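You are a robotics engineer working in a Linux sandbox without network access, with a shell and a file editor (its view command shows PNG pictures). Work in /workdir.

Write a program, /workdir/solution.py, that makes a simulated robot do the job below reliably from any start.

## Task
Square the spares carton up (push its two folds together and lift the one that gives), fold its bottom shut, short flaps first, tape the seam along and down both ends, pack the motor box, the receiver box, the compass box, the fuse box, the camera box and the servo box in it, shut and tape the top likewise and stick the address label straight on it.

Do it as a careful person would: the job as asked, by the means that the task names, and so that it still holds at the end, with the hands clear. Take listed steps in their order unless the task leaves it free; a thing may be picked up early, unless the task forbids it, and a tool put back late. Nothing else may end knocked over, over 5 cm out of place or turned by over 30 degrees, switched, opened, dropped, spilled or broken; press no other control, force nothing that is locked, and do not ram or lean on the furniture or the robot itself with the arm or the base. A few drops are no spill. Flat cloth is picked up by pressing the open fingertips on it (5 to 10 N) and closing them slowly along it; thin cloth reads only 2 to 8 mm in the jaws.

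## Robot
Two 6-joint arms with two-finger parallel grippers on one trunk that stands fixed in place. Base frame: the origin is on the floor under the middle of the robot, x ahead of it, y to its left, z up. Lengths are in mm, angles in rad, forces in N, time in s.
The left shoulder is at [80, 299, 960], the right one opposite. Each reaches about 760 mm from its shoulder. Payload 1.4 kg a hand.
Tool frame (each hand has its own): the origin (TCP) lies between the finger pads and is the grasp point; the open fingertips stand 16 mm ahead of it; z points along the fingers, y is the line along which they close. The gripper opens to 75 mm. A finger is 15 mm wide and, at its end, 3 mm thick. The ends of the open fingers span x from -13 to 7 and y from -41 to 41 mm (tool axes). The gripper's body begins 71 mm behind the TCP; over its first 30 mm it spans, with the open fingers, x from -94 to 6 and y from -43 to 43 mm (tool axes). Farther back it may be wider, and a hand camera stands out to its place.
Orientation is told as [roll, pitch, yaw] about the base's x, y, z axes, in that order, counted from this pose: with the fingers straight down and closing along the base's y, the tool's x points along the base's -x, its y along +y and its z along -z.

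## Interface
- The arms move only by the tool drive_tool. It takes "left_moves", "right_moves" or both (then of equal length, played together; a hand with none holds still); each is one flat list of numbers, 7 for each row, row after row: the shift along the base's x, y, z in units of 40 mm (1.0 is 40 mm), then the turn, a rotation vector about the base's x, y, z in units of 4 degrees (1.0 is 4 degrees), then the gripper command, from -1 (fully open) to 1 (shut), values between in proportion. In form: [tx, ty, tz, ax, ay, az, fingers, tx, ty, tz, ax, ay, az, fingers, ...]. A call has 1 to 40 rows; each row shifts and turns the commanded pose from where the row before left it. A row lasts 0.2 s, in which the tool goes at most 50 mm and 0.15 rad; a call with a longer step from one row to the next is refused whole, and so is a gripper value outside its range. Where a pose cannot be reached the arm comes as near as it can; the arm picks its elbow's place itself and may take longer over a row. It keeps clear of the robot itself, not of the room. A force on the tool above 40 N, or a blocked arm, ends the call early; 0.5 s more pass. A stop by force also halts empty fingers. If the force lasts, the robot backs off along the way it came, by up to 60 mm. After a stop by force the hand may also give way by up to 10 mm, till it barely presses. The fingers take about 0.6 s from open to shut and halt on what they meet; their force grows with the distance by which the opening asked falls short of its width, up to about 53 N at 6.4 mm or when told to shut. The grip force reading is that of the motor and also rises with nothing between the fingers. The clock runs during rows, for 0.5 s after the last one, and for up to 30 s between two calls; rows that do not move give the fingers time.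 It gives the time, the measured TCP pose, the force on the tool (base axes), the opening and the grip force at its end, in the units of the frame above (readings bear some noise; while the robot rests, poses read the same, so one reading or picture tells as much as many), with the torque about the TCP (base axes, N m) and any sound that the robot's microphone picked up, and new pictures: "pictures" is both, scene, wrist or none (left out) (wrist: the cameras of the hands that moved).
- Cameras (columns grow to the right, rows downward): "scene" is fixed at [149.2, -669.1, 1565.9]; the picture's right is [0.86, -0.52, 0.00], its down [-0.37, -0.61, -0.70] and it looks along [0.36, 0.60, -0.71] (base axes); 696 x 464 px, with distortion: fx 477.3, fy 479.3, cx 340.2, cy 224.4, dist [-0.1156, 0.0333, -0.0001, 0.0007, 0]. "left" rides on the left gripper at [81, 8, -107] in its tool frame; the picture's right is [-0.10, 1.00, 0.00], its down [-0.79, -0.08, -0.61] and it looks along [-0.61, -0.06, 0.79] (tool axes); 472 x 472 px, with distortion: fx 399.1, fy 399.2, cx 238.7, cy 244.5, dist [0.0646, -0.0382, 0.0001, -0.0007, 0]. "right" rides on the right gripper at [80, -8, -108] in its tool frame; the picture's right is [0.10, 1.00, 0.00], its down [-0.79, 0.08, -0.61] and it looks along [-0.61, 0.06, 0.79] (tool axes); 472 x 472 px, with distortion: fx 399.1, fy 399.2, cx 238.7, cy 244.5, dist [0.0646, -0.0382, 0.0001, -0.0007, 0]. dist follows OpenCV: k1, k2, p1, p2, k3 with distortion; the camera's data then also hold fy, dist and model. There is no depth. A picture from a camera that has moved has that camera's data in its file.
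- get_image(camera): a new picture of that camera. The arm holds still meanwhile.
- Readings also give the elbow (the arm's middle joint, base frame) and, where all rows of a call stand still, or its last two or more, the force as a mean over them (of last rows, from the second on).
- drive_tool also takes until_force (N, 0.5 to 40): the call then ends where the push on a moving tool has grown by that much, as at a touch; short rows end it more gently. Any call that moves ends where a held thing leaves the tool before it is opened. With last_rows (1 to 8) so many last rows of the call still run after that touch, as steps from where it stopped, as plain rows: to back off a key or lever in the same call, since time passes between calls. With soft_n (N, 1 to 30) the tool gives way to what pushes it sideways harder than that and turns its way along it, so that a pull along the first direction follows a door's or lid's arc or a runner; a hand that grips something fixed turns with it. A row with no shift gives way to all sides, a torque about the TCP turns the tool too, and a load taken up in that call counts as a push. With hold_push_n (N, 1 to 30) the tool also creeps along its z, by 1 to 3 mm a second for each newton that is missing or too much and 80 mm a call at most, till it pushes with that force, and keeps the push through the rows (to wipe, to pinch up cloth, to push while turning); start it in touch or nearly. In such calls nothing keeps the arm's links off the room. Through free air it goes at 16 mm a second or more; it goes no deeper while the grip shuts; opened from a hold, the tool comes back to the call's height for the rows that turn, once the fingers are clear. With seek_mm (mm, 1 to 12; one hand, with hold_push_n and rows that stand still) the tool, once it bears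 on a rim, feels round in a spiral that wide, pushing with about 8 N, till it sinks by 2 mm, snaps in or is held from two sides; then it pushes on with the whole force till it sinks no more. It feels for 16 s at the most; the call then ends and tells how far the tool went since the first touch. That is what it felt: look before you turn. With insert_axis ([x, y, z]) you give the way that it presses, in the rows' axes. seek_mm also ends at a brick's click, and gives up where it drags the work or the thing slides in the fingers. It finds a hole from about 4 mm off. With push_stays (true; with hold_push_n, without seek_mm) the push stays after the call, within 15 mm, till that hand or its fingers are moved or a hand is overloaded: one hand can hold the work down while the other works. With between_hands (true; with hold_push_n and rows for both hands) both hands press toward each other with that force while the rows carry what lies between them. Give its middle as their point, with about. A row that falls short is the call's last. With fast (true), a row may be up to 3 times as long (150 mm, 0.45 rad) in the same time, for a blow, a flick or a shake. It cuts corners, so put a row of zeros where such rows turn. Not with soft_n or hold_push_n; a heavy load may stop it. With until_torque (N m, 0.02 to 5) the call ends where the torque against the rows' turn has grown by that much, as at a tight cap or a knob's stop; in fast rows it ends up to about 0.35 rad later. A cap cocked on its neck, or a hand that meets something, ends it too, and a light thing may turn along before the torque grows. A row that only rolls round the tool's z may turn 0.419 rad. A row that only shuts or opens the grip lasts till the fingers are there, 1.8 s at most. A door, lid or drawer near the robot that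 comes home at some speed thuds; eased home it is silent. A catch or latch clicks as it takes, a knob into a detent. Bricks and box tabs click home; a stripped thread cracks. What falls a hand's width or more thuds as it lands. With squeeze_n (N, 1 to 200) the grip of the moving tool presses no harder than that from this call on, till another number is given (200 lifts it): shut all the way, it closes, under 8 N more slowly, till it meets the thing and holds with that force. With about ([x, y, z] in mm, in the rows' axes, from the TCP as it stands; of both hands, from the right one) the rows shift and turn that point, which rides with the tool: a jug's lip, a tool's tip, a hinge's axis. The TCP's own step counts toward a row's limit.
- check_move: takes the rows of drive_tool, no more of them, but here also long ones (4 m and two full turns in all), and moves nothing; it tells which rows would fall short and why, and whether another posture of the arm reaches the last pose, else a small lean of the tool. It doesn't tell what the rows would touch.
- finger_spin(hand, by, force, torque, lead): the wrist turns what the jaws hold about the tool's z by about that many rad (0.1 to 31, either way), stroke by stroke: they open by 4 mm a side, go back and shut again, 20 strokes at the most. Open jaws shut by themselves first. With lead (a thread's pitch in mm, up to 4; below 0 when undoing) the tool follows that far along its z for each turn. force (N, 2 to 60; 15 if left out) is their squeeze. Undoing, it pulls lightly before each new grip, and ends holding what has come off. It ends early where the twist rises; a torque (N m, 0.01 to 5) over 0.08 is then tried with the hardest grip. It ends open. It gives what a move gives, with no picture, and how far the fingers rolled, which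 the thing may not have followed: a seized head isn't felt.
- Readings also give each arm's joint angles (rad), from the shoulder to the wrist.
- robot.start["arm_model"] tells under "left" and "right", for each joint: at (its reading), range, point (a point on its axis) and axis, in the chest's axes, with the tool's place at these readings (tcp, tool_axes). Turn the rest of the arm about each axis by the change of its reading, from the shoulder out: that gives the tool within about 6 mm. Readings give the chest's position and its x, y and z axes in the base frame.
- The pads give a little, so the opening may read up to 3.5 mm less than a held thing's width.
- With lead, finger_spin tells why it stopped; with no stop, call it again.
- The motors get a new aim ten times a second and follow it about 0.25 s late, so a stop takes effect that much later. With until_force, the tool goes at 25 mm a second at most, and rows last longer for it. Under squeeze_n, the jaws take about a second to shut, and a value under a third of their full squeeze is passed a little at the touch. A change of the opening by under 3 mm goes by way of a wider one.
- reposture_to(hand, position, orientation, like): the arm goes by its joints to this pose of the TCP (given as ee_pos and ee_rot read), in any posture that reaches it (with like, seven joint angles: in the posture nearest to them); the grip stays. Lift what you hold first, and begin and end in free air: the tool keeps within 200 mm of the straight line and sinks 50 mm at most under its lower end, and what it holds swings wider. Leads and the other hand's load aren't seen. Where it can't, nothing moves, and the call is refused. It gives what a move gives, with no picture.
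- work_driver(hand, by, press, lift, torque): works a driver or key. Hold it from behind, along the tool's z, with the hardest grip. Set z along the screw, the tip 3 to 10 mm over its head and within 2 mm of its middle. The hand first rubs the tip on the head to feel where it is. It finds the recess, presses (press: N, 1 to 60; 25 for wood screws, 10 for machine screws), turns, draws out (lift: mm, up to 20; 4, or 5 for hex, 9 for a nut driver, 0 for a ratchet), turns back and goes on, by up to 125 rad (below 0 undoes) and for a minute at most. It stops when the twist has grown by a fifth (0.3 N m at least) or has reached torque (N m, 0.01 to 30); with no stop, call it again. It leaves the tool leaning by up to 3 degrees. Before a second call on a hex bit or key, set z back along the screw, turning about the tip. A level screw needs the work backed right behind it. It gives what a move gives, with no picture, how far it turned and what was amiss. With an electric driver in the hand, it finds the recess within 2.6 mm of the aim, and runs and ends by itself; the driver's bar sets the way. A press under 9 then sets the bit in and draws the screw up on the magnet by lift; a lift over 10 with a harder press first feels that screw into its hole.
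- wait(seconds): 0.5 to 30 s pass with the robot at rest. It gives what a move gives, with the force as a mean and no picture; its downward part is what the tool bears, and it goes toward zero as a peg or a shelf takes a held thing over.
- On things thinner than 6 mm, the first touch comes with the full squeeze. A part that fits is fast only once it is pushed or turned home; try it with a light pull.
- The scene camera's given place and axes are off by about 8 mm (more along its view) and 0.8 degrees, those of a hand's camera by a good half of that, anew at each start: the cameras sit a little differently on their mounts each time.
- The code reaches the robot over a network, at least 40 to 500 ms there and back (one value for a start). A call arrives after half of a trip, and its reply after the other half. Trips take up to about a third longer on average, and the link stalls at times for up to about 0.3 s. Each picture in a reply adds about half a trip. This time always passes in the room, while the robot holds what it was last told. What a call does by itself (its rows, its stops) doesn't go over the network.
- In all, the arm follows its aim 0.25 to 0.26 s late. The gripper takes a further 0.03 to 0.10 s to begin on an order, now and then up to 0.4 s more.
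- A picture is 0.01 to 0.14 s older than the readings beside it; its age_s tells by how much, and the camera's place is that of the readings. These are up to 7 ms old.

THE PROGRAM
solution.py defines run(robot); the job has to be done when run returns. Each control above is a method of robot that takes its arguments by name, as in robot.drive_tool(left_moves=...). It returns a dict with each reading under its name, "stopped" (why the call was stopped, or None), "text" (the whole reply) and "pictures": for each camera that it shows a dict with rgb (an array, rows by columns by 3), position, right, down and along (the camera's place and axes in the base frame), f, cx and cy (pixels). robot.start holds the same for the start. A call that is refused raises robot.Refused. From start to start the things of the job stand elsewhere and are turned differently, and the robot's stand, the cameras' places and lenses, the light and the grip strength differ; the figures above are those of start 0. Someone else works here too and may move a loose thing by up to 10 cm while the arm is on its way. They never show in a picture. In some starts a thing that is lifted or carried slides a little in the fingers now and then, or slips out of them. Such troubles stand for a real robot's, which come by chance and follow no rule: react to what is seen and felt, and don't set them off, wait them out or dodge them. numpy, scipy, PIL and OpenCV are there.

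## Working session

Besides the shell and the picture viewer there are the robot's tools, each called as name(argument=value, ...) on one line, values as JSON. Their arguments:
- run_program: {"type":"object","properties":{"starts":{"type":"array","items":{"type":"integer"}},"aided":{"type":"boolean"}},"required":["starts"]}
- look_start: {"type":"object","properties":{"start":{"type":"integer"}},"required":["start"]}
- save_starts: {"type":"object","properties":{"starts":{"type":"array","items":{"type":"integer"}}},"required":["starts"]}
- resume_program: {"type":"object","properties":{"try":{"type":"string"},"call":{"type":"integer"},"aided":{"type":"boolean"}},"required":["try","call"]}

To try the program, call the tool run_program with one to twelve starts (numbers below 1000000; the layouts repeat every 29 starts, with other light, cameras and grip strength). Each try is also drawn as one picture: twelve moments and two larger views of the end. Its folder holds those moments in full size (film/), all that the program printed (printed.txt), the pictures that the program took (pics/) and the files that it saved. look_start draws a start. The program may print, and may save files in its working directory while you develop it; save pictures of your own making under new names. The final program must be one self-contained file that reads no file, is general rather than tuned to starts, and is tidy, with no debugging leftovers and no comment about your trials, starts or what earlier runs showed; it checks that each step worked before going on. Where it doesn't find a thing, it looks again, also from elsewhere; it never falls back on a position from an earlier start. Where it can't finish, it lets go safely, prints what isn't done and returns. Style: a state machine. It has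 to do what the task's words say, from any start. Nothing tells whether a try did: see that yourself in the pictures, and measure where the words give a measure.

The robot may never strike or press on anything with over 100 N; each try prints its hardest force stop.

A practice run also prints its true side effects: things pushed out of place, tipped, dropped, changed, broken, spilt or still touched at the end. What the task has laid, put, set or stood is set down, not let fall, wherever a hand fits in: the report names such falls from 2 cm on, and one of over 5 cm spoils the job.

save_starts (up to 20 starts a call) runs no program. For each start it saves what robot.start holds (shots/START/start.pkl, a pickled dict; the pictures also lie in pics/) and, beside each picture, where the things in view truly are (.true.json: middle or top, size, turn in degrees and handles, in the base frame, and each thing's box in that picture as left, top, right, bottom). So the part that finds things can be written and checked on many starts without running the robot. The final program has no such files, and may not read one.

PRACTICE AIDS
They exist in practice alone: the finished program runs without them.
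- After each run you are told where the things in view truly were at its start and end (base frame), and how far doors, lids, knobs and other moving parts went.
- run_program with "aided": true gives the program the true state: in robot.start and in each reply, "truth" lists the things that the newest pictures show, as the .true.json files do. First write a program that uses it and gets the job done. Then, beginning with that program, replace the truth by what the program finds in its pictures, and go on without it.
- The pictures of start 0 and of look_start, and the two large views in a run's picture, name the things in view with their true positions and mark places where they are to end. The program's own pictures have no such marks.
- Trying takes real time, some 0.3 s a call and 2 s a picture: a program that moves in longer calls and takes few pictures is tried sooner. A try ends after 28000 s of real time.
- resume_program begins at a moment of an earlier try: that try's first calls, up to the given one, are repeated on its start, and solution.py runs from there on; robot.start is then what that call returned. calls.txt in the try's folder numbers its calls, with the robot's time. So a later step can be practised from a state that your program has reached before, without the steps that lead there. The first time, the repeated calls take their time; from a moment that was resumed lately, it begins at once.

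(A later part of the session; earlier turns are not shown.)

```bash
cd /workdir && cat src/e_job.py | sed -n 1,520p
```

```text
from d_bench import *  # build: skip


# ---------------------------------------------------------------- the job

FLAT_PLACE, WORK_PLACE, LYING_PLACE, PACK_PLACE, LABEL_PLACE = np.array([(435, -15, 0), (440, -25, 0), (460, 30, 0), (440, 45, 0), (435, 40, 0)])
SEAM = 125.0
WATCH = mirrored('right', 280, 290, 960, -55, 42, -10)
WORK_ZONES = [block((435, 0, TABLE), (470, 500, 400)), block((425, 0, TABLE), (230, 590, 400))]
BOX_LINE, BOX_PLACE = 310.0, vec(410, 380, TABLE)
AGAIN_FROM = {'open_carton': 'square_carton', 'fetch_gun': 'retrieve_gun', 'tape_seam': 'retrieve_gun', 'stick_label': 'peel_label'}
# Each box's place in the carton (along the seam, away from the robot, over the floor), where it is gripped and how the hand leans.
SLOTS = {'compass': (-32, 26, 0, 9, 11, 4), 'servo': (25, 26, 0, -10, 2, 4), 'fuse': (-30, -32, 0, 11, 11, -4),
         'receiver': (28, -32, 0, -12, 2, -4), 'camera': (0, 26, 27, 0, 5, 4), 'motor': (0, -31, 24, 0, 5, -6)}


def table_of(x, xs, rows):
    return [np.interp(x, xs, column) for column in zip(*rows)]


def gun_grip(lean, at, camera):
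    return Grip(vec(at, 33, -5), frame(swing(-Z, X, lean), camera), 22)


CARRYING_GRIP, TAPING_GRIP = gun_grip(22, -195, -X), gun_grip(7, -184, X)
GUN_GRIPS = [(CARRYING_GRIP, 0), (TAPING_GRIP, 14), (gun_grip(42, -200, -X), 16), (gun_grip(-20, -195, X), 16)]


def box_grips(name):
    """Grips from above on a box, with their drawbacks; the more the hand leans, the farther it reaches."""
    size, grips = BOXES[name][0], []
    for quarter, lean, skew in product((0, 1), (0, 15, 30, 42, 47, 50, 53, 56), (0, -14, 14)):
        ahead = heading(90 * quarter + skew)
        place = -ahead * np.interp(lean, (0, 42, 53), (0, 7, size[quarter] / 2 - 2)) + max(size[2] - 4 - lean / 10, 22, lean - 37 + size[2] / 2) * Z
        if size[1 - quarter] < 52 or not skew:
            drawback = lean / 15 + max(lean - 42, 0) / 3 + abs(skew) / 3 + size[1 - quarter] / 5
            grips.append((Grip(place, frame(swing(-Z, ahead, lean), -ahead), size[1 - quarter]), drawback))
    return grips


def slot(carton, name):
    """A box in its place in the carton."""
    along, away, height = SLOTS[name][:3]
    top, seam, far = carton.lid()
    return Thing(name, top + along * seam + away * far + (height - 96) * Z, np.column_stack([seam, -far, Z]))


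def packing_grip(name):
    size, (offset, lean, aside) = BOXES[name][0], SLOTS[name][3:]
    return Grip(vec(offset + 3, 0, size[2]), frame(swing(-Z, -X, lean), X), size[1])


def least_roll(carton):
    """The roll from which the left hand can turn the carton by a quarter; at 90 its fingers are side by side."""
    return np.interp(carton.seam, (103, 124), (28, 64 if carton.lying else 50))


def flap_aim(carton, wall, angle, axes, press=0.0, radius=64.0, aside=0.0):
    """The fingertips on the outer face (pressing below zero: the inner face) of a wall's upper flap."""
    middle, out, _, height = carton.wall(wall)
    hinge, face = middle + CARD / 2 * out + height * Z + aside, swing(out, Z, angle) * (-1 if press < 0 else 1)
    return Aim.touching(hinge + radius * swing(Z, -out, angle) + 2 * face, face, axes, abs(press))


class Job(Bench):
    """The state machine: each state does one step, checks it and names the next state."""

    def __init__(self, robot):
        super().__init__(robot)
        self.mishaps = Trouble, robot.Refused, ValueError, LookupError
        self.visits, self.failures = Counter(), Counter()
        self.end = 'bottom'
        self.packed = []
        self.spread = False
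        self.gun_home = self.gun_park = self.front = self.label_skew = None

    def run(self, state='survey'):
        while state:
            try:
                state = self.enter(state)
            except self.mishaps as trouble:
                print(f'{state}: {trouble}')
                state = self.recover(state)

    def enter(self, state):
        self.visits[state, self.end] += 1
        if self.visits[state, self.end] > 24:
            raise Trouble('no headway')
        return getattr(self, state)()

    def recover(self, state):
        """Lets go safely after a step has failed, and names the state from which to try it again, if any."""
        self.failures[state, self.end] += 1
        carton = self.things.get('carton')
        if carton:
            self.guesses = self.guesses or [carton]
            self.things['carton'] = carton if carton.lying else carton.folded(long=0)
        with suppress(*self.mishaps):
            self.move(**{side: arm.now().opened(arm.aim.opening) for side, arm in self.arms.items()})
        for _ in range(3):
            for step, side in product((self.note_slip, self.back_off, self.put_back, self.rest), reversed(SIDE)):
                with suppress(*self.mishaps):
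                    step(side)
            if not self.held:
                break
        if not self.held and self.failures[state, self.end] <= (8 if state in ('clear_boxes', 'pack') else 4):
            return AGAIN_FROM.get(state, state)
        print(f'Not done: {state.replace("_", " ")} (at the {self.end} of the carton) and all that follows it.')

    def note_slip(self, side):
        """What has slipped out of a hand is taken to lie under it."""
        if side in self.held and not self.holds(side):
            arm, hold = self.arms[side], self.held.pop(side)
            lost = hold.grip.thing(hold.lay.name, arm.now())
            arm.load = Load()
            self.things[lost.name] = hold.lay.slid(lost.middle, bearing(lost.axes[:, 0]) - bearing(hold.lay.axes[:, 0]))

    def back_off(self, side):
        """Draws a hand straight out of wherever it has got to; the tape gun goes far enough to tear its tape."""
        arm = self.arms[side]
        now = replace(arm.now(), opening=arm.aim.opening if side in self.held else max(arm.aim.opening, min(arm.width + 8, 75)))
        rises = (130, 170) if arm.load.weight > 2 else (10, 30, 80, 130, 170)
        aims = [arm.eased(now.backed(back).shifted(rise * Z)) for back, rise in product((0, 20, 50, 90, 130), rises)]
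        slack = [self.slack(side, [now.toward(aim, share) for share in np.arange(1, 7) / 6], self.obstacles(), True) for aim in aims]
        worth = [np.minimum(room, 0).mean() + min(room[-1], 70) / 4 - norm(aim.place - now.place) / 30 for room, aim in zip(slack, aims)]
        self.move(speed=80, rest=1, **{side: [now, aims[np.argmax(worth)]]})
        self.home_in(side)

    def put_back(self, side):
        if side in self.held:
            self.put(side, self.held[side].lay)

    # ------------------------------------------------------------ making room

    def survey(self):
        self.look_round((0, 15, -15)[self.failures['survey', self.end] % 3])
        self.take_stock()
        self.gun_home = self.things['gun']
        self.front = min(b.corners()[:, 0].min() + 25 * (name == 'carton') for name in ('carton', 'gun', *BOXES) for b in self.things[name].blocks)
        return 'park_gun'

    def parking(self):
        """A pose for the tape gun that is out of the way, and in which it can be taken with either grip."""
        gun, blocks = self.gun_home, self.obstacles('gun')
        tried = []
        for x, y, degrees in self.random.uniform((self.front + 40, -520, -130), (600, -300, 130), (2500, 3)):
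            goal = gun.slid((x, y), degrees)
            middles, radii = goal.balls()
            room = min(*((b.distance(middles) - radii).min() for b in (*WORK_ZONES, *self.things['feeder'].blocks[:1])),
                       middles[:-3, 0].min() - self.front, middles[:-3, 1].min() + 580)
            if room > 0:
                tried.append((goal, room))
        if not tried:
            raise Trouble('no room for the tape gun')
        slack = [self.slack('right', [grip.on(goal, 75).shifted(rise * Z) for goal, _ in tried], blocks + more) for rise in (0, 30)
                 for grip, more in [(CARRYING_GRIP, []), (TAPING_GRIP, standing(WORK_PLACE, SEAM, 0).blocks[:8])]]
        worth = [min(room / 2, ease, 18) + min(room, 80) / 20 - norm(turn_of(goal.axes @ gun.axes.T)) for (goal, room), ease in zip(tried, np.min(slack, 0))]
        return tried[np.argmax(worth)][0]

    def bring_gun(self, goal):
        """Lays the tape gun down in a pose, till it is seen to lie so."""
        for _ in range(4):
            if 'right' in self.held:
                self.put('right', goal)
            gun = self.find('right', 'gun', [self.view('right'), self.view('scene')])
            if norm(gun.middle - goal.middle) < 15 and norm(turn_of(gun.axes @ goal.axes.T)) < rad(7):
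                return
            grips = [(grip, drawback) for grip, drawback in GUN_GRIPS if not drawback or self.best_grip('right', goal, [(grip, 0)])[0] > 3]
            self.pick('right', 'gun', grips)
        raise Trouble('the tape gun does not stay in its place')

    def park_gun(self):
        self.gun_park = self.parking()
        self.bring_gun(self.gun_park)
        return 'clear_boxes'

    def free_spot(self, name, grip):
        """A pose for the held box that is out of the way, and from which it can be packed."""
        blocks = self.obstacles() + self.overhangs()
        others = np.array([thing.place for thing in self.things.values()])
        spots = self.random.uniform((max(self.front + 40, 280), BOX_LINE + 5, TABLE), (590, 530, TABLE), (1200, 3))
        room = np.minimum(norm(spots[:, None] - others, axis=-1).min(1) - 78, np.min([b.distance(spots) for b in blocks], 0) - 48)
        goals = [Thing(name, spot, about(2, self.random.uniform(0, 7))) for spot in spots[room > 0]]
        if not goals:
            raise Trouble(f'no room for the {name} box')
        room = np.minimum(room[room > 0], self.slack('left', [grip.on(goal, 75) for goal in goals], blocks))
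        blocks += standing(PACK_PLACE, SEAM, 90).blocks
        later = np.max([self.slack('left', [packing_grip(name).on(goal.slid(goal.place, degrees), 75) for goal in goals], blocks)
                        for degrees in (0, 180)], 0)
        edge = [norm(goal.place - BOX_PLACE) for goal in goals]
        return goals[np.argmax(3 * np.minimum(room, 8) + np.minimum(room, 18) / 2 + np.clip(later, 0, 15) + np.divide(edge, 50))]

    def restage(self, name):
        """Moves a box out of the way, to where it is easy to take; or first the neighbour that hems it in."""
        def free(box, *but):
            return self.best_grip('left', self.things[box], box_grips(box), *but)[0] > 2

        if not free(name):
            place = self.find('left', name).middle
            if not free(name, *BOXES):
                return self.drag(name)
            near = sorted((norm(self.things[other].middle - place), other) for other in BOXES if other in self.things)
            name = next((other for gap, other in near if gap < 190 and free(other)), name)
        self.pick('left', name, box_grips(name))
        self.put('left', self.free_spot(name, self.held['left'].grip))

    def drag(self, name):
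        """Draws a box that cannot be gripped where it lies toward the open, with the fingertips on its top."""
        box, blocks = self.things[name], self.obstacles(name)
        top = vec(*box.middle[:2], 2 * box.middle[2] - TABLE)
        course = bearing(top - self.left.chain.foot)
        spots = [top - short * heading(course) for short in range(0, 36, 3)]
        aims = [Aim.touching(spot, Z, pointing(course, dip, roll)) for spot, dip, roll in product(spots, range(60, 15, -3), (0, -95, 95))
                if box.blocks[0].distance(spot - 9 * Z) < -3]
        aim = aims[np.argmax(np.minimum(self.slack('left', aims, blocks), 2))]
        way = max((75 * heading(bearing(BOX_PLACE - top) + aside) for aside in (0, 25, -25, 50, -50)),
                  key=lambda way: min(45, *(b.distance(box.middle + way) for b in blocks)))
        self.travel(left=aim.shifted(35 * Z + way / 8))
        self.home_in('left')
        self.things[name] = box.slid(box.middle + way / 2, 0)
        self.move(speed=40, left=[aim.shifted(12 * Z), aim, aim.pushing(-3 * Z), aim.shifted(way).pushing(-3 * Z), aim.shifted(way), aim.shifted(way + 50 * Z)])

    def clear_boxes(self):
        in_way = [name for name in BOXES if self.things[name].place[1] < BOX_LINE]
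        if not in_way:
            self.expect(self.things['carton'])
            return 'centre_carton'
        self.restage(min(in_way, key=lambda name: norm(self.things[name].place - self.left.chain.foot)))
        return 'clear_boxes'

    def centre_carton(self):
        """Slides the flat carton under two fingertips till it lies straight between the arms."""
        carton = self.find_carton()
        angle = wrap(-90 - bearing(carton.axes[:, 0]))
        if norm((FLAT_PLACE - carton.place)[:2]) < 20 and abs(angle) < 7:
            return 'open_carton'
        angle = np.clip(angle, -60, 60)
        limit = min(self.things['sheet'].at(0, y, 0)[0] for y in (-210, 210)) - 20
        poses = [carton]
        for share, turned in [(0.5, 0), (1, 0.2), (1, 0.4), (1, 0.6), (1, 0.8), (1, 1)]:
            pose = carton.slid(carton.place + share * (FLAT_PLACE - carton.place), turned * angle)
            poses.append(pose.slid(pose.place - X * max(0, *(b.corners()[:, 0].max() - limit for b in pose.blocks)), 0))
        ways = {}
        for side, arm in self.arms.items():
            local = (100 * SIDE[side] * heading(90 - angle / 2) + np.clip(390 - carton.place[0], 0, 60) * heading(-angle / 2) + 4 * Z) @ carton.axes
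            spots = [pose.at(*local) for pose in poses]
            aims = [arm.eased(Aim.touching(spot, Z, pointing(bearing(spot - arm.chain.foot), 62)), margin=0.25) for spot in spots]
            pulls = [2 * (b - a) / max(norm(b - a), 8) for a, b in zip(spots[:1] + spots, spots)]
            ways[side] = [aims[0].shifted(10 * Z), aims[0].pushing(-Z).gently(), *(aim.pushing(pull - 4.5 * Z) for aim, pull in zip(aims, pulls)), aims[-1], aims[-1].shifted(40 * Z)]
        self.travel(**{side: way[0].shifted(30 * Z) for side, way in ways.items()})
        self.expect(poses[-1], poses[3], carton)
        self.move(speed=70, **ways)
        return 'centre_carton'

    # ------------------------------------------------------------ squaring

    def beside_fold(self, along, height, tilt, force=(0, 0, 0), ahead=0.0):
        """Fingertips by the lying carton, measured from the middle of the wall that it lies on; they point rightward by `tilt`."""
        carton = self.things['carton']
        u, v, _ = carton.axes.T
        spot = vec(*carton.wall('front')[0][:2], TABLE + height) + along * u
        return Aim.at(spot, frame(swing(-Z, u, tilt) + ahead * v, -v), 0, force, vec(0, 0, 16))

    def sheared(self, shear):
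        carton = self.things['carton']
        u, _, w = carton.axes.T
        return replace(carton, place=carton.wall('front')[0] + 80 * swing(u, w, shear), shear=shear)

    def open_carton(self):
        """Pushes the two folds together and lifts the left one, which breaks the creases."""
< truncated lines 271-298 >
...quare, so that they spring back to square."""
        carton = self.find_carton()
        if carton.shear < 7:
            return 'centre_carton'
        if carton.shear > 70:
            return 'stand_carton'
        u = carton.axes[:, 0]

        def astride(angle, push=0.0, press=0.0, off=0.0):
            """One fingertip on the right wall and one on or over the top, with the fold between them."""
            fold = 110 * X + 3 * Z + 160 * swing(X, Z, angle) + (4 + off) * swing(X, Z, angle / 2)
            tilt = np.interp(angle, (75, 100, 136), (35, 27, 19))
            tip = fold - 23 * swing(X, Z, max(angle, 55)) + 25 * swing(-X, Z, tilt)
            return self.beside_fold(tip[0], tip[2], -tilt, push * swing(u, Z, angle + 90) - press * Z, 0.6).opened(50)

        stop = self.beside_fold(-116, 1, 42, -2 * Z)
        self.travel(left=stop.backed(35).shifted(-8 * u), right=astride(carton.shear, off=55))
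        self.expect(*(self.sheared(shear) for shear in (85, 55, 20)))
        self.move(speed=70, left=[stop.shifted(6 * Z - 10 * u), stop.gently()], right=[astride(carton.shear, off=20), astride(carton.shear)])
        self.move(speed=70, right=[astride(angle, *table_of(angle, (75, 104), [(3, 0), (1.5, 9)])) for angle in np.linspace(carton.shear + 5, 104, 9)])
        self.move(left=[stop.shifted(-5 * u), stop.backed(90), self.left.eased(stop.backed(200))])
        self.move(speed=18, rest=5, right=[astride(112, 0.5, 7.5), astride(120, 0, 6.5), astride(128, 0, 6.5), astride(136, 0, 8)])
        self.move(speed=70, right=[*(astride(angle) for angle in (136, 123, 110)), astride(90, off=10), astride(85, off=60)])
        return 'square_carton'

    # ------------------------------------------------------------ turning the carton

    def clamp(self, side, carton, roll, press, gap=0.0):
        """A hand on an end wall. The right one's shut fingers are a pivot; the left one's open fingers keep the carton square and roll it."""
        out = SIDE[side] * heading(carton.seam)
        spot = carton.place + (113 + gap) * out + max(TABLE + 64 - carton.place[2], 0) / 2 * Z
        if side == 'right':
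            course, dip = table_of(carton.seam, (55, 90, 125), [(15, 31), (28, 20), (40, 22)])
            return self.roomy(side, Aim.touching(spot, out, pointing(carton.seam - course, dip, 60), press), carton.blocks)
        aside, leans = swing(heading(carton.seam - 90), -Z, roll), np.arange(12, 50, 2)
        aims = [Aim.at(spot + 8 * sin(rad(lean)) * out, frame(swing(-out, aside, lean), aside), 64, -press * out) for lean in leans]
        room = [self.left.room(aim, carton.blocks).item() for aim in aims]
        return aims[np.argmax(np.minimum(room, 14) + 2 * np.minimum(room, 6) - abs(leans - 26) / 3)]

    def carry(self, way, outcomes):
        """Takes the carton between the hands through a way of poses, each paired with the left hand's roll."""
        self.travel(**{side: self.clamp(side, *way[0], 0, 20 + abs(way[0][0].shear - 90) / 2) for side in SIDE})
        self.home_in(*SIDE)
        self.expect(*outcomes)
        self.move(speed=50, **{side: [self.clamp(side, *way[0], press) for press in (0, 7.5)] for side in SIDE})
        for steps, speed in [(way[1:2], 70), (way[2:-1], 60), (way[-1:], 22)]:
            if abs(norm(self.left.reached() - self.right.reached()) - 228) > 22:
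                raise Trouble('the carton is not between the fingertips')
            self.move(speed=speed, rest=1, **{side: [self.clamp(side, *step, 7.5) for step in steps] for side in SIDE})
        self.move(speed=50, **{side: [self.clamp(side, *way[-1], 0, gap) for gap in (0, 22)] for side in SIDE})

    def tumble(self, carton, goal):
        """Lifts the carton, rolls it by a quarter turn away from the robot and sets it down as the goal."""
        roll = least_roll(carton)
        way = [(carton, roll)]
        for share, lift in [(0, 15), (0.25, 17), (0.5, 20), (0.75, 24), (1, 24), (1, 1)]:
            pose = replace(carton, shear=90.0).slid(carton.place + share * (goal.place - carton.place), share * (goal.seam - carton.seam))
            way.append((pose.rolled(90 * share).lifted(lift), roll + 90 * share))
        self.carry(way, [goal, carton.slid(goal.place, goal.seam - carton.seam), carton])

    def stand_carton(self):
        """Stands the lying carton up: at first on its top flaps, later on its taped bottom."""
        carton = self.find_carton()
        if not carton.lying:
            return 'fold_short_flaps' if self.end == 'bottom' else 'spread_flaps'
        if carton.shear < 70:
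            return 'square_carton'
        seam, place, lower = (92, WORK_PLACE, 0) if self.end == 'bottom' else (SEAM - 3, PACK_PLACE, 90)
        self.tumble(self.shift(LYING_PLACE, seam, 60), standing(place, SEAM + 1, lower))
        return 'stand_carton'

    def lay_carton(self):
        """Lays the carton on its side, the open top toward the robot."""
        carton = self.find_carton()
        if carton.lying:
            self.end, self.spread = 'top', False
            return 'stand_carton'
        self.tumble(carton, carton.slid(LYING_PLACE, SEAM - 3 - carton.seam).rolled(90).lifted(0))
        return 'lay_carton'

    def shift(self, place, seam, within=18.0):
        """Takes the carton to a place and squares it, unless it is near enough."""
        for _ in range(5):
            carton = self.find_carton()
            way, angle, shear = (place - carton.place) * (1, 1, 0), wrap(seam - carton.seam), 90 - carton.shear
            askew = not carton.lying and abs(carton.flaps[4:]).max() < 12 and (abs(shear) > 5 or abs(angle) > 20)
            if norm(way) < within and abs(angle) < within / 3 and not askew:
                return carton
            angle = np.clip(angle, -35, 35) if askew else angle
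            poses = [replace(carton, shear=carton.shear + share * shear).slid(carton.place + share * way, share * angle) for share in (0, 0.4, 0.95, 1)]
            (self.draw_by_flaps if askew else self.lift_over)(poses)
        raise Trouble('the carton does not go to its place')

    def lift_over(self, poses):
        way = [poses[0], *(pose.lifted(lift) for pose, lift in zip(poses[1:], (12, 6, 2)))]
        room = {roll: min(self.left.room(self.clamp('left', pose, roll, press, gap), pose.blocks).item()
                          for pose in way[::3] for press, gap in [(7.5, 0), (0, 22)]) for roll in range(15, 136, 15)}
        roll = max(room, key=lambda roll: min(room[roll], 8) - abs(roll - 90) / 15)
        self.carry([(pose, roll) for pose in way], [poses[-1], poses[0]])

    def flap_hold(self, side, poses, flaps):
        """The best way for a hand to take one of the given upright flaps through the poses, and its worth."""
        options, blocks = [], self.obstacles('carton')
        for k, along, sense, dip in product(flaps, (-0.6, 0, 0.6), (1, -1), (30, 45, 60)):
            way = [Aim.at(b.middle + b.axes @ (b.half * (along, 0.4, 0)), pointing(bearing(sense * b.axes[:, 0]), dip), 30)
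                   for b in (pose.blocks[k] for pose in poses)]
            room = min(self.arms[side].room(aim.backed(back), pose.blocks + blocks).item() for aim, pose in zip(way, poses) for back in (0, 60))
            options.append((min(room, 8) + dip / 30 + SIDE[side] * way[0].spot[1] / 20, way))
        return max(options, key=lambda option: option[0])

    def draw_by_flaps(self, poses):
        """Slides a carton that stands askew through the poses, with a long flap in one hand and a short one in the other."""
        pairs = [[self.flap_hold(side, poses, (k, k + 2)) for side, k in zip(SIDE, firsts)] for firsts in [(8, 9), (9, 8)]]
        ways = {side: way for side, (_, way) in zip(SIDE, max(pairs, key=lambda pair: pair[0][0] + pair[1][0]))}
        self.rest('right')
        self.travel(**{side: way[0].backed(60).shifted(10 * Z) for side, way in ways.items()})
        self.expect(poses[-1], poses[1], poses[0])
        self.move(speed=60, **{side: way[0] for side, way in ways.items()})
        self.move(rest=2, **{side: way[0].opened(0) for side, way in ways.items()})
        self.move(speed=40, rest=3, **{side: [aim.opened(0) for aim in way] for side, way in ways.items()})
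        self.move(rest=2, **{side: way[-1] for side, way in ways.items()})
        self.move(**{side: way[-1].backed(60).shifted(10 * Z) for side, way in ways.items()})

    # ------------------------------------------------------------ folding

    def spread_flaps(self):
        """Bends the short flaps outward, so that the hand has room in the carton."""
        carton = self.shift(PACK_PLACE, SEAM, 24)
        axes = {'left': pointing(carton.seam - 180, 68), 'right': pointing(carton.seam - 90, 55)}

        def on_flap(side, angle, press=0.01):
            return flap_aim(carton, side, -angle, axes[side], -press, 62)

        self.travel(**{side: on_flap(side, -22).shifted(50 * Z) for side in SIDE})
        self.expect(carton.folded(short=-55), carton.folded(short=-25), carton)
        self.spread = True
        self.move(speed=70, **{side: [on_flap(side, -22), on_flap(side, -5)] + [
            on_flap(side, angle, np.interp(angle, (0, 40, 75, 100), (3, 7, 5.5, 4))) for angle in range(10, 116, 15)] for side in SIDE})
        self.move(**{side: [on_flap(side, angle) for angle in (115, 90, 65, 40, 15)] + [on_flap(side, 0).shifted(45 * Z)] for side in SIDE})
        return 'pack'

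    def fold_short_flaps(self):
        """Folds both short flaps right down into the carton, so that they spring back no farther than level."""
        carton = self.shift(WORK_PLACE if self.end == 'bottom' else PACK_PLACE, SEAM, 27)
        _, seam, far = carton.lid()
        leans = {'left': [(42, 22, -10), (45, 22, -10), (57, 0, 3), (36, -1, 3), (12, -2, 4), (0, 0, 0)],
                 'right': [(40, 40, 26), (36, 38, 26), (48, 13, 20), (40, 7, 12), (11, 1, 4), (0, 8, 0)]}
        starts = {side: carton.flaps[FLAPS.index((side, 1))] for side in SIDE}

        def on_flap(side, angle, pressing=1.0):
            out = SIDE[side] * seam
            lean, aside, spin = table_of(angle, (-40, 0, 90, 128, 165, 178), leans[side])
            press = np.interp(angle - starts[side], (0, 25, 50, 75, 100, 130), (0, 1.5, 3, 3.5, 3.5, 3.4) if self.spread else (0, 6.5, 7.5, 5.8, 4, 3.4))
            axes = frame(swing(swing(-Z, -out, lean), far, aside), out) @ about(2, rad(spin))
            return self.arms[side].eased(flap_aim(replace(carton, shear=90.0), side, angle, axes, pressing * press), 20, 0.02)

        self.travel(**{side: arm.eased(on_flap(side, starts[side]).shifted(30 * SIDE[side] * seam)) for side, arm in self.arms.items()})
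        self.home_in(*SIDE)
        self.expect(replace(carton.folded(short=92), shear=90.0), carton.folded(short=45), carton)
        self.move(speed=60, **{side: [on_flap(side, angle) for angle in np.linspace(starts[side], 128, 14)] for side in SIDE})
        short = 0
        for side, arm in self.arms.items():
            self.move(speed=50, rest=2, **{side: [on_flap(side, angle) for angle in (140, 152, 165, 176)]})
            short = max(short, (arm.aim.spot - arm.reached()) @ seam * SIDE[side])
            self.move(speed=80, **{side: [on_flap(side, angle) for angle in (165, 152, 140, 128)]})
        self.move(**{side: [on_flap(side, angle, 0) for angle in np.linspace(128, 25, 8)] for side in SIDE})
        self.spread = True
        if short > 16:
            raise Trouble('a short flap does not go down')
        return 'fold_long_flaps'

    def fold_long_flaps(self):
        """Folds both long flaps down; then the left hand holds them with a finger on each."""
        carton = self.shift(WORK_PLACE - 6 * heading(SEAM), SEAM + 8, 13)
        top, seam, far = carton.lid()
        walls = {'left': 'front', 'right': 'back'}

        def on_flap(side, angle):
            course, dip, roll = table_of(angle, (0, 90), {'left': [(-50, 26, -50), (0, 52, -23)], 'right': [(111, 27, -68), (112, 41, -78)]}[side])
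            press = np.interp(angle, (0, 15, 30, 50, 70, 90), (0, 7.3, 10.4, 8.8, 8.3, 9.5))
            aim = flap_aim(carton, walls[side], angle, pointing(carton.seam - 180 + course, dip, roll), press, 62, 18 * SIDE[side] * seam)
            against_twist = 0.48 * max(aim.force @ far, 0) * seam
            return self.arms[side].eased(aim.pushing(aim.force + against_twist), 20)

        starts = {side: carton.flaps[FLAPS.index((wall, 1))] for side, wall in walls.items()}
        ways = {side: [on_flap(side, angle) for angle in np.linspace(starts[side], 90, 10)] for side in SIDE}
        self.travel(**{side: on_flap(side, starts[side] - 14).shifted(0 * Z) for side in SIDE})
        self.home_in(*SIDE)
        self.expect(*(carton.folded(long=angles) for angles in (90, 50, 15, (50, 15), (15, 50))))
        last, first = sorted(SIDE, key=starts.get)
        if starts[last] < min(15, starts[first] - 25):
            ways[first].append(ways[first][-1].pushing(-14 * Z))
            self.move(speed=50, **{first: ways[first], last: [ways[last][0].pushing(aim.force * (-0.5, -0.5, 0)) for aim in ways[first]]})
            ways[first] = [ways[first][-1].pushing(aim.force * (-0.6, -0.6, 0) - 14 * Z) for aim in ways[last]]
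        self.move(speed=50, rest=1, **ways)
        for press in (11.5, 13.5, None):
            if max(arm.reached()[2] for arm in self.arms.values()) < top[2] + 5:
                break
            if press is None:
                raise Trouble('a long flap does not go down')
            self.move(speed=50, rest=1, **{side: way[-1].pushing(-press * Z) for side, way in ways.items()})
        pressing, beyond = self.left.aim, np.clip((self.left.reached() - top) @ far, 12, 40)
        openings = np.linspace(0, beyond + 26, 6)[[1, 2, 3, 4, 5, 5]]
        self.play([{'left': Aim.touching(pressing.spot, Z, pressing.axes, 7.5, opening)} for opening in openings])
        self.move(left=Aim.touching(top + 19 * seam + (beyond / 2 - 13) * far + 2 * Z, Z, pointing(carton.seam - 180, 52), 17, openings[-1]))
        self.move(right=[self.right.aim.shifted(0 * Z), self.right.aim.shifted(40 * Z - 50 * far)])
        if (abs((self.left.reached() - self.left.aim.spot) @ np.c_[far, Z]) > (16, 11)).any():
            raise Trouble('the long flaps do not lie flat')
        return 'fetch_gun'

    # ------------------------------------------------------------ taping

    def fetch_gun(self):
        carton, views = self.things['carton'], [self.view('left')]
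        for attempt in range(3):
            views = [self.gaze('right', carton.place, 320, afresh=attempt > 0), *views]
            if self.locate([*views, self.view('scene')], [carton]):
                break
        else:
            raise Trouble('the carton does not look shut')
        self.expect(self.things['carton'], self.things['carton'].folded(long=50))
        self.pick('right', 'gun', [(TAPING_GRIP, 0)])
        if norm(turn_of(self.held['right'].grip.axes @ TAPING_GRIP.axes.T)) > rad(10):
```

```bash
cd /workdir && H=190 python3 dev/vf.py 062_start{148,150,152,155,157,158,159,172}; sed -n 520,733p src/e_job.py
```

```text
        if norm(turn_of(self.held['right'].grip.axes @ TAPING_GRIP.axes.T)) > rad(10):
            self.put('right', self.gun_park)
            return 'fetch_gun'
        return 'tape_seam'

    def tape_seam(self):
        """Rolls the tape up the right end, along the seam and down the left end, and cuts it by tilting the gun."""
        top, seam, far = self.things['carton'].lid()
        hold = self.held['right']

        def roller(along, height, pitch=108, push=0.0, press=0.0):
            ahead = swing(-seam, -Z, pitch)
            gun = Thing('gun', top + along * seam + height * Z, np.column_stack([ahead, np.cross(ahead, far), -far]))
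            return hold.grip.on(gun, 0, push * seam - press * Z)

        def on_top(along, press=6.0):
            return roller(along, 14, np.interp(along, (-100, -45, 30, 100), (110, 115, 88, 60)), press=press)

        def over_edge(along):
            return [roller(-129, 30), roller(along + 7, 32), roller(along, 22), on_top(along, 0), on_top(along)]

        def follow(*way, speed=50):
            """The left hand, which holds the carton down, also takes up most of the roller's push."""
            holding = self.left.aim
            self.move(speed=speed, right=list(way), left=[holding.pushing(holding.force * Z - aim.force * (0.6, 0.6, 0)) for aim in way])

        def sticks(way):
            """Tape is heard to rip off the roll only while it sticks without a gap."""
            self.heard = []
            follow(*way)
            if 'snap' in self.heard:
                raise Trouble('the tape has torn')
            return 'rip' in self.heard

        def roll(*way, back_to):
            if not sticks(list(way)) and not sticks([*back_to, way[-1]]):
                raise Trouble('the tape does not stick')
            if norm(self.right.reached() - way[-1].spot) > 25:
                raise Trouble('the roller is off its way')

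        self.travel(right=roller(-152, 25))
        for height in (-41, -37, -44):
            self.regard_hold('right', 'left')
            self.move(speed=60, rest=1, right=[roller(-152, -20), roller(-138, height)])
            self.home_in('right')
            if sticks([roller(-126, height), roller(-126, height, push=5)]):
                break
            follow(roller(-145, height))
            self.move(speed=80, rest=2, right=roller(-152, 25))
        else:
            raise Trouble('the tape does not stick')
        roll(roller(-126, -7, push=5), back_to=[roller(-126, -38, push=7)])
        roll(roller(-128, -7), *over_edge(-101), back_to=over_edge(-105))
        roll(on_top(-72), back_to=[on_top(-100, 8)])
        roll(on_top(-44), back_to=[on_top(-90, 8)])
        corner = Aim.touching(top + 58 * seam + 59 * far + 2 * Z, Z, pointing(-85, 20, -17), 17)
        self.move(left=[self.left.aim.shifted(0 * Z), self.left.aim.shifted(25 * Z + 15 * seam), corner.shifted(25 * Z), corner.shifted(0 * Z), corner])
        for along in (5, 54, 103):
            roll(on_top(along), back_to=[on_top(along - 49, 8), on_top(along - 90, 8)])
        follow(on_top(103, 0), roller(137, 17, 52), roller(138, -8, 38))
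        short, high = np.clip((self.right.reached() - self.right.aim.spot) @ np.c_[-seam, Z] - 3, 0, 12)
        follow(roller(138 + (short + high) / 2, -10 - high, 38), roller(126, -10 - high, 37, -5))
        roll(roller(126, -27 - high / 2, 37, -5), back_to=[roller(126, -11 - high / 2, 37, -6)])
        follow(roller(126, -43 - high / 2, 37, -5))
        for pitch in (52, 62, 72, 82):
            if 'snap' not in self.heard:
                follow(roller(126, -43 - high / 2, pitch, -4))
        with suppress(Trouble):
            follow(self.right.aim.shifted(0 * Z), self.right.aim.shifted(14 * seam), roller(138, 45, 70), speed=120)
        if self.heard[-1] != 'snap':
            raise Trouble('the tape is not cut')
        self.move(left=[corner.shifted(0 * Z), corner.shifted(35 * Z + 40 * far)])
        return 'stow_gun'

    def retrieve_gun(self):
        self.bring_gun(self.gun_park)
        return 'fold_long_flaps'

    def stow_gun(self):
        self.bring_gun(self.gun_park)
        return 'lay_carton' if self.end == 'bottom' else 'turn_for_label'

    # ------------------------------------------------------------ packing

    def pack(self):
        """Puts the next box in its place: four side by side and two on top, all clear of the short flaps' swing."""
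        name = next((name for name in SLOTS if name not in self.packed), None)
        if not name:
            self.expect(self.things['carton'])
            return 'fold_short_flaps'
        arm, grip = self.left, packing_grip(name)
        self.shift(PACK_PLACE, SEAM, 33)
        self.travel(right=WATCH)
        if self.best_grip('left', self.things[name], [(grip, 0)])[0] < 4:
            self.restage(name)
            return 'pack'
        self.pick('left', name, [(grip, 0)])
        for _ in range(3):
            goal = slot(self.things['carton'], name)
            aim = grip.on(goal.varied(vec(0, 0, 0, -SLOTS[name][5], 0, 0)))
            aside = 14 * goal.axes[:, 0] * (SLOTS[name][0] > 0)
            way = [arm.eased(aim.shifted(aside + height * Z)) for height in np.linspace(TABLE + 190 - goal.place[2], 42, 4)]
            self.travel(left=way[0])
            if self.carton_stays():
                break
        else:
            raise Trouble('the carton does not stay in its place')
        aim = aim.shifted(goal.middle - self.regard_hold('left').thing(name, aim).middle)
        if norm(aim.spot - goal.place) > 13:
            raise Trouble(f'the {name} box sits badly in the jaws')
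        self.move(rest=1, left=way[1:])
        self.home_in('left')
        self.move(speed=40, left=[aim.shifted(aside + 33 * Z), aim.shifted(aside + 10 * Z), aim.shifted(8 * Z)])
        if arm.reached()[2] > aim.spot[2] + 20:
            raise Trouble(f'the {name} box does not go down')
        self.move(speed=40, left=aim.shifted(-2 * Z))
        self.things[name] = goal
        self.release('left', grip.width + 8)
        self.move(rest=1, left=[step.opened(grip.width + 8) for step in (aim.shifted(26 * Z), *way[-2::-1])])
        if not any(self.sight.showing(goal, self.view(camera)) > 0.1 for camera in ('left', 'scene')):
            stray = self.locate([self.gaze('left', goal.middle, 380), self.view('scene')], goal.lies(), (300,), 0.8)
            if stray and norm(stray.middle - self.things['carton'].middle) > 100:
                raise Trouble(f'the {name} box lies outside the carton')
        self.packed.append(self.things.pop(name).name)
        return 'pack'

    # ------------------------------------------------------------ labelling

    def label_pinch(self, skew):
        """The fingers above and below the label's overhanging end, askew to its length and dipped as little as the trunk allows; and that dip."""
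        feeder = self.things['feeder']
        for dip in range(10, 56, 2):
            pinch = Aim.at(feeder.at(-47, -skew / 6, 0), pointing(bearing(feeder.axes[:, 0]) + skew, dip, 90), 28, point=vec(-3, 0, 8))
            if min(self.right.room(pinch.backed(back), self.gun_home.blocks) for back in (0, 24)) > 6:
                break
        return pinch, dip

    def turn_for_label(self):
        """Turns the carton to suit the way in which the right hand can best take the label."""
        self.label_skew = min(range(-30, 11, 5), key=lambda skew: max(self.label_pinch(skew)[1], 16) + abs(skew) / 4)
        self.shift(LABEL_PLACE, 92 - self.label_skew)
        return 'return_gun'

    def return_gun(self):
        self.bring_gun(self.gun_home)
        return 'peel_label'

    def peel_label(self):
        feeder, arm = self.find('right', 'feeder'), self.right
        pinch, _ = self.label_pinch(self.label_skew)
        self.travel(right=arm.eased(pinch.backed(40)))
        self.move(speed=50, right=pinch.backed(24))
        self.home_in('right')
        self.move(speed=40, right=pinch)
        with suppress(Trouble):
            self.play([{'right': pinch.opened(opening)} for opening in (20, 12, 8, 4, 0)])
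        self.fingers('right', 0)
        self.move(speed=40, right=[arm.eased(arm.aim.shifted(rise * Z - back * feeder.axes[:, 0]), margin=0.05)
                                   for back, rise in [(12, 3), (30, 14), (35, 45), (35, 110)]])
        return 'stick_label'

    def regard_label(self, guess):
        """Measures how the label hangs in the right hand."""
        findings = []
        for enough in (0.7, 0.55, 0.4):
            views = [self.gaze('left', guess.place, 220, (50, 80), afresh=bool(findings)), self.view('scene')]
            findings += self.sight.fit(views, [(guess, vec(8, 8, 8, 6, 12, 8))], [self.things['carton']], (28, 18, 12, 8, 5, 3))
            if max(findings).support > enough:
                return max(findings).thing
        raise Trouble('the label is not in the fingers')

    def stick_label(self):
        """Holds the label just over its place, pins it with the left hand, lets it go and rubs it down."""
        carton, arm, skew = self.things['carton'], self.right, self.label_skew
        top, seam, far = carton.lid()
        goal = Thing('label', top + 2 * Z - 30 * far - 16 * seam, np.column_stack([seam, -far, Z]))
        flat = Aim.at(goal.at(-47, -skew / 6, 0), pointing(carton.seam + skew, 0, 90), point=vec(-3, 0, 8))
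        grip = Grip.of(goal, flat, 0)
        aim = Aim.at(flat.spot + 9 * Z, pointing(carton.seam + skew, 12, 90), point=flat.point)
        arm.load = grip.load('label')
        self.travel(right=aim.shifted(60 * Z))
        self.home_in('right')
        label = self.regard_label(grip.thing('label', arm.now()))
        spin = turn(Z * rad(wrap(bearing(goal.axes[:, 1]) - bearing(label.axes[:, 1]))))
        reach = spin @ (label.place - arm.reached())
        aim = Aim.at(goal.place + 9 * Z - norm(reach) * heading(bearing(reach)), spin @ aim.axes, point=aim.point)
        self.move(speed=35, right=[aim.shifted(45 * Z), aim])
        arm.load = Load()

        def rub(along, across, press=4.0):
            return Aim.touching(goal.at(along, across, 0), Z, pointing(-65, 55, -20), press)

        self.travel(left=rub(15, 0).shifted(35 * Z))
        self.move(speed=50, rest=1, left=[rub(15, 0, 0), rub(15, 0)])
        self.fingers('right', 10)
        self.move(speed=35, right=[arm.aim.backed(15), arm.eased(arm.aim.backed(50))])
        self.rest('right')
        self.move(speed=60, left=[rub(*spot) for spot in [(48, 0), (48, 29), (15, 15), (0, 29), (-48, 29), (-15, 10), (-48, 0), (-15, -10),
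                                                          (-48, -29), (0, -29), (15, -15), (48, -29), (48, -29, 0)]])
        self.move(left=self.left.aim.shifted(40 * Z))
        self.things['label'] = goal
        return 'check_label'

    def check_label(self):
        """Makes sure that the label lies straight on the carton, and takes the hands clear."""
        self.expect(self.things['carton'])
        carton, label = self.find_carton(), self.find('left', 'label')
        self.rest(*SIDE)
        if abs(wrap(bearing(label.axes[:, 0]) - carton.seam, 180)) > 8:
            print('Not done: the label does not lie straight on the carton.')


def run(robot):
    Job(robot).run()
```

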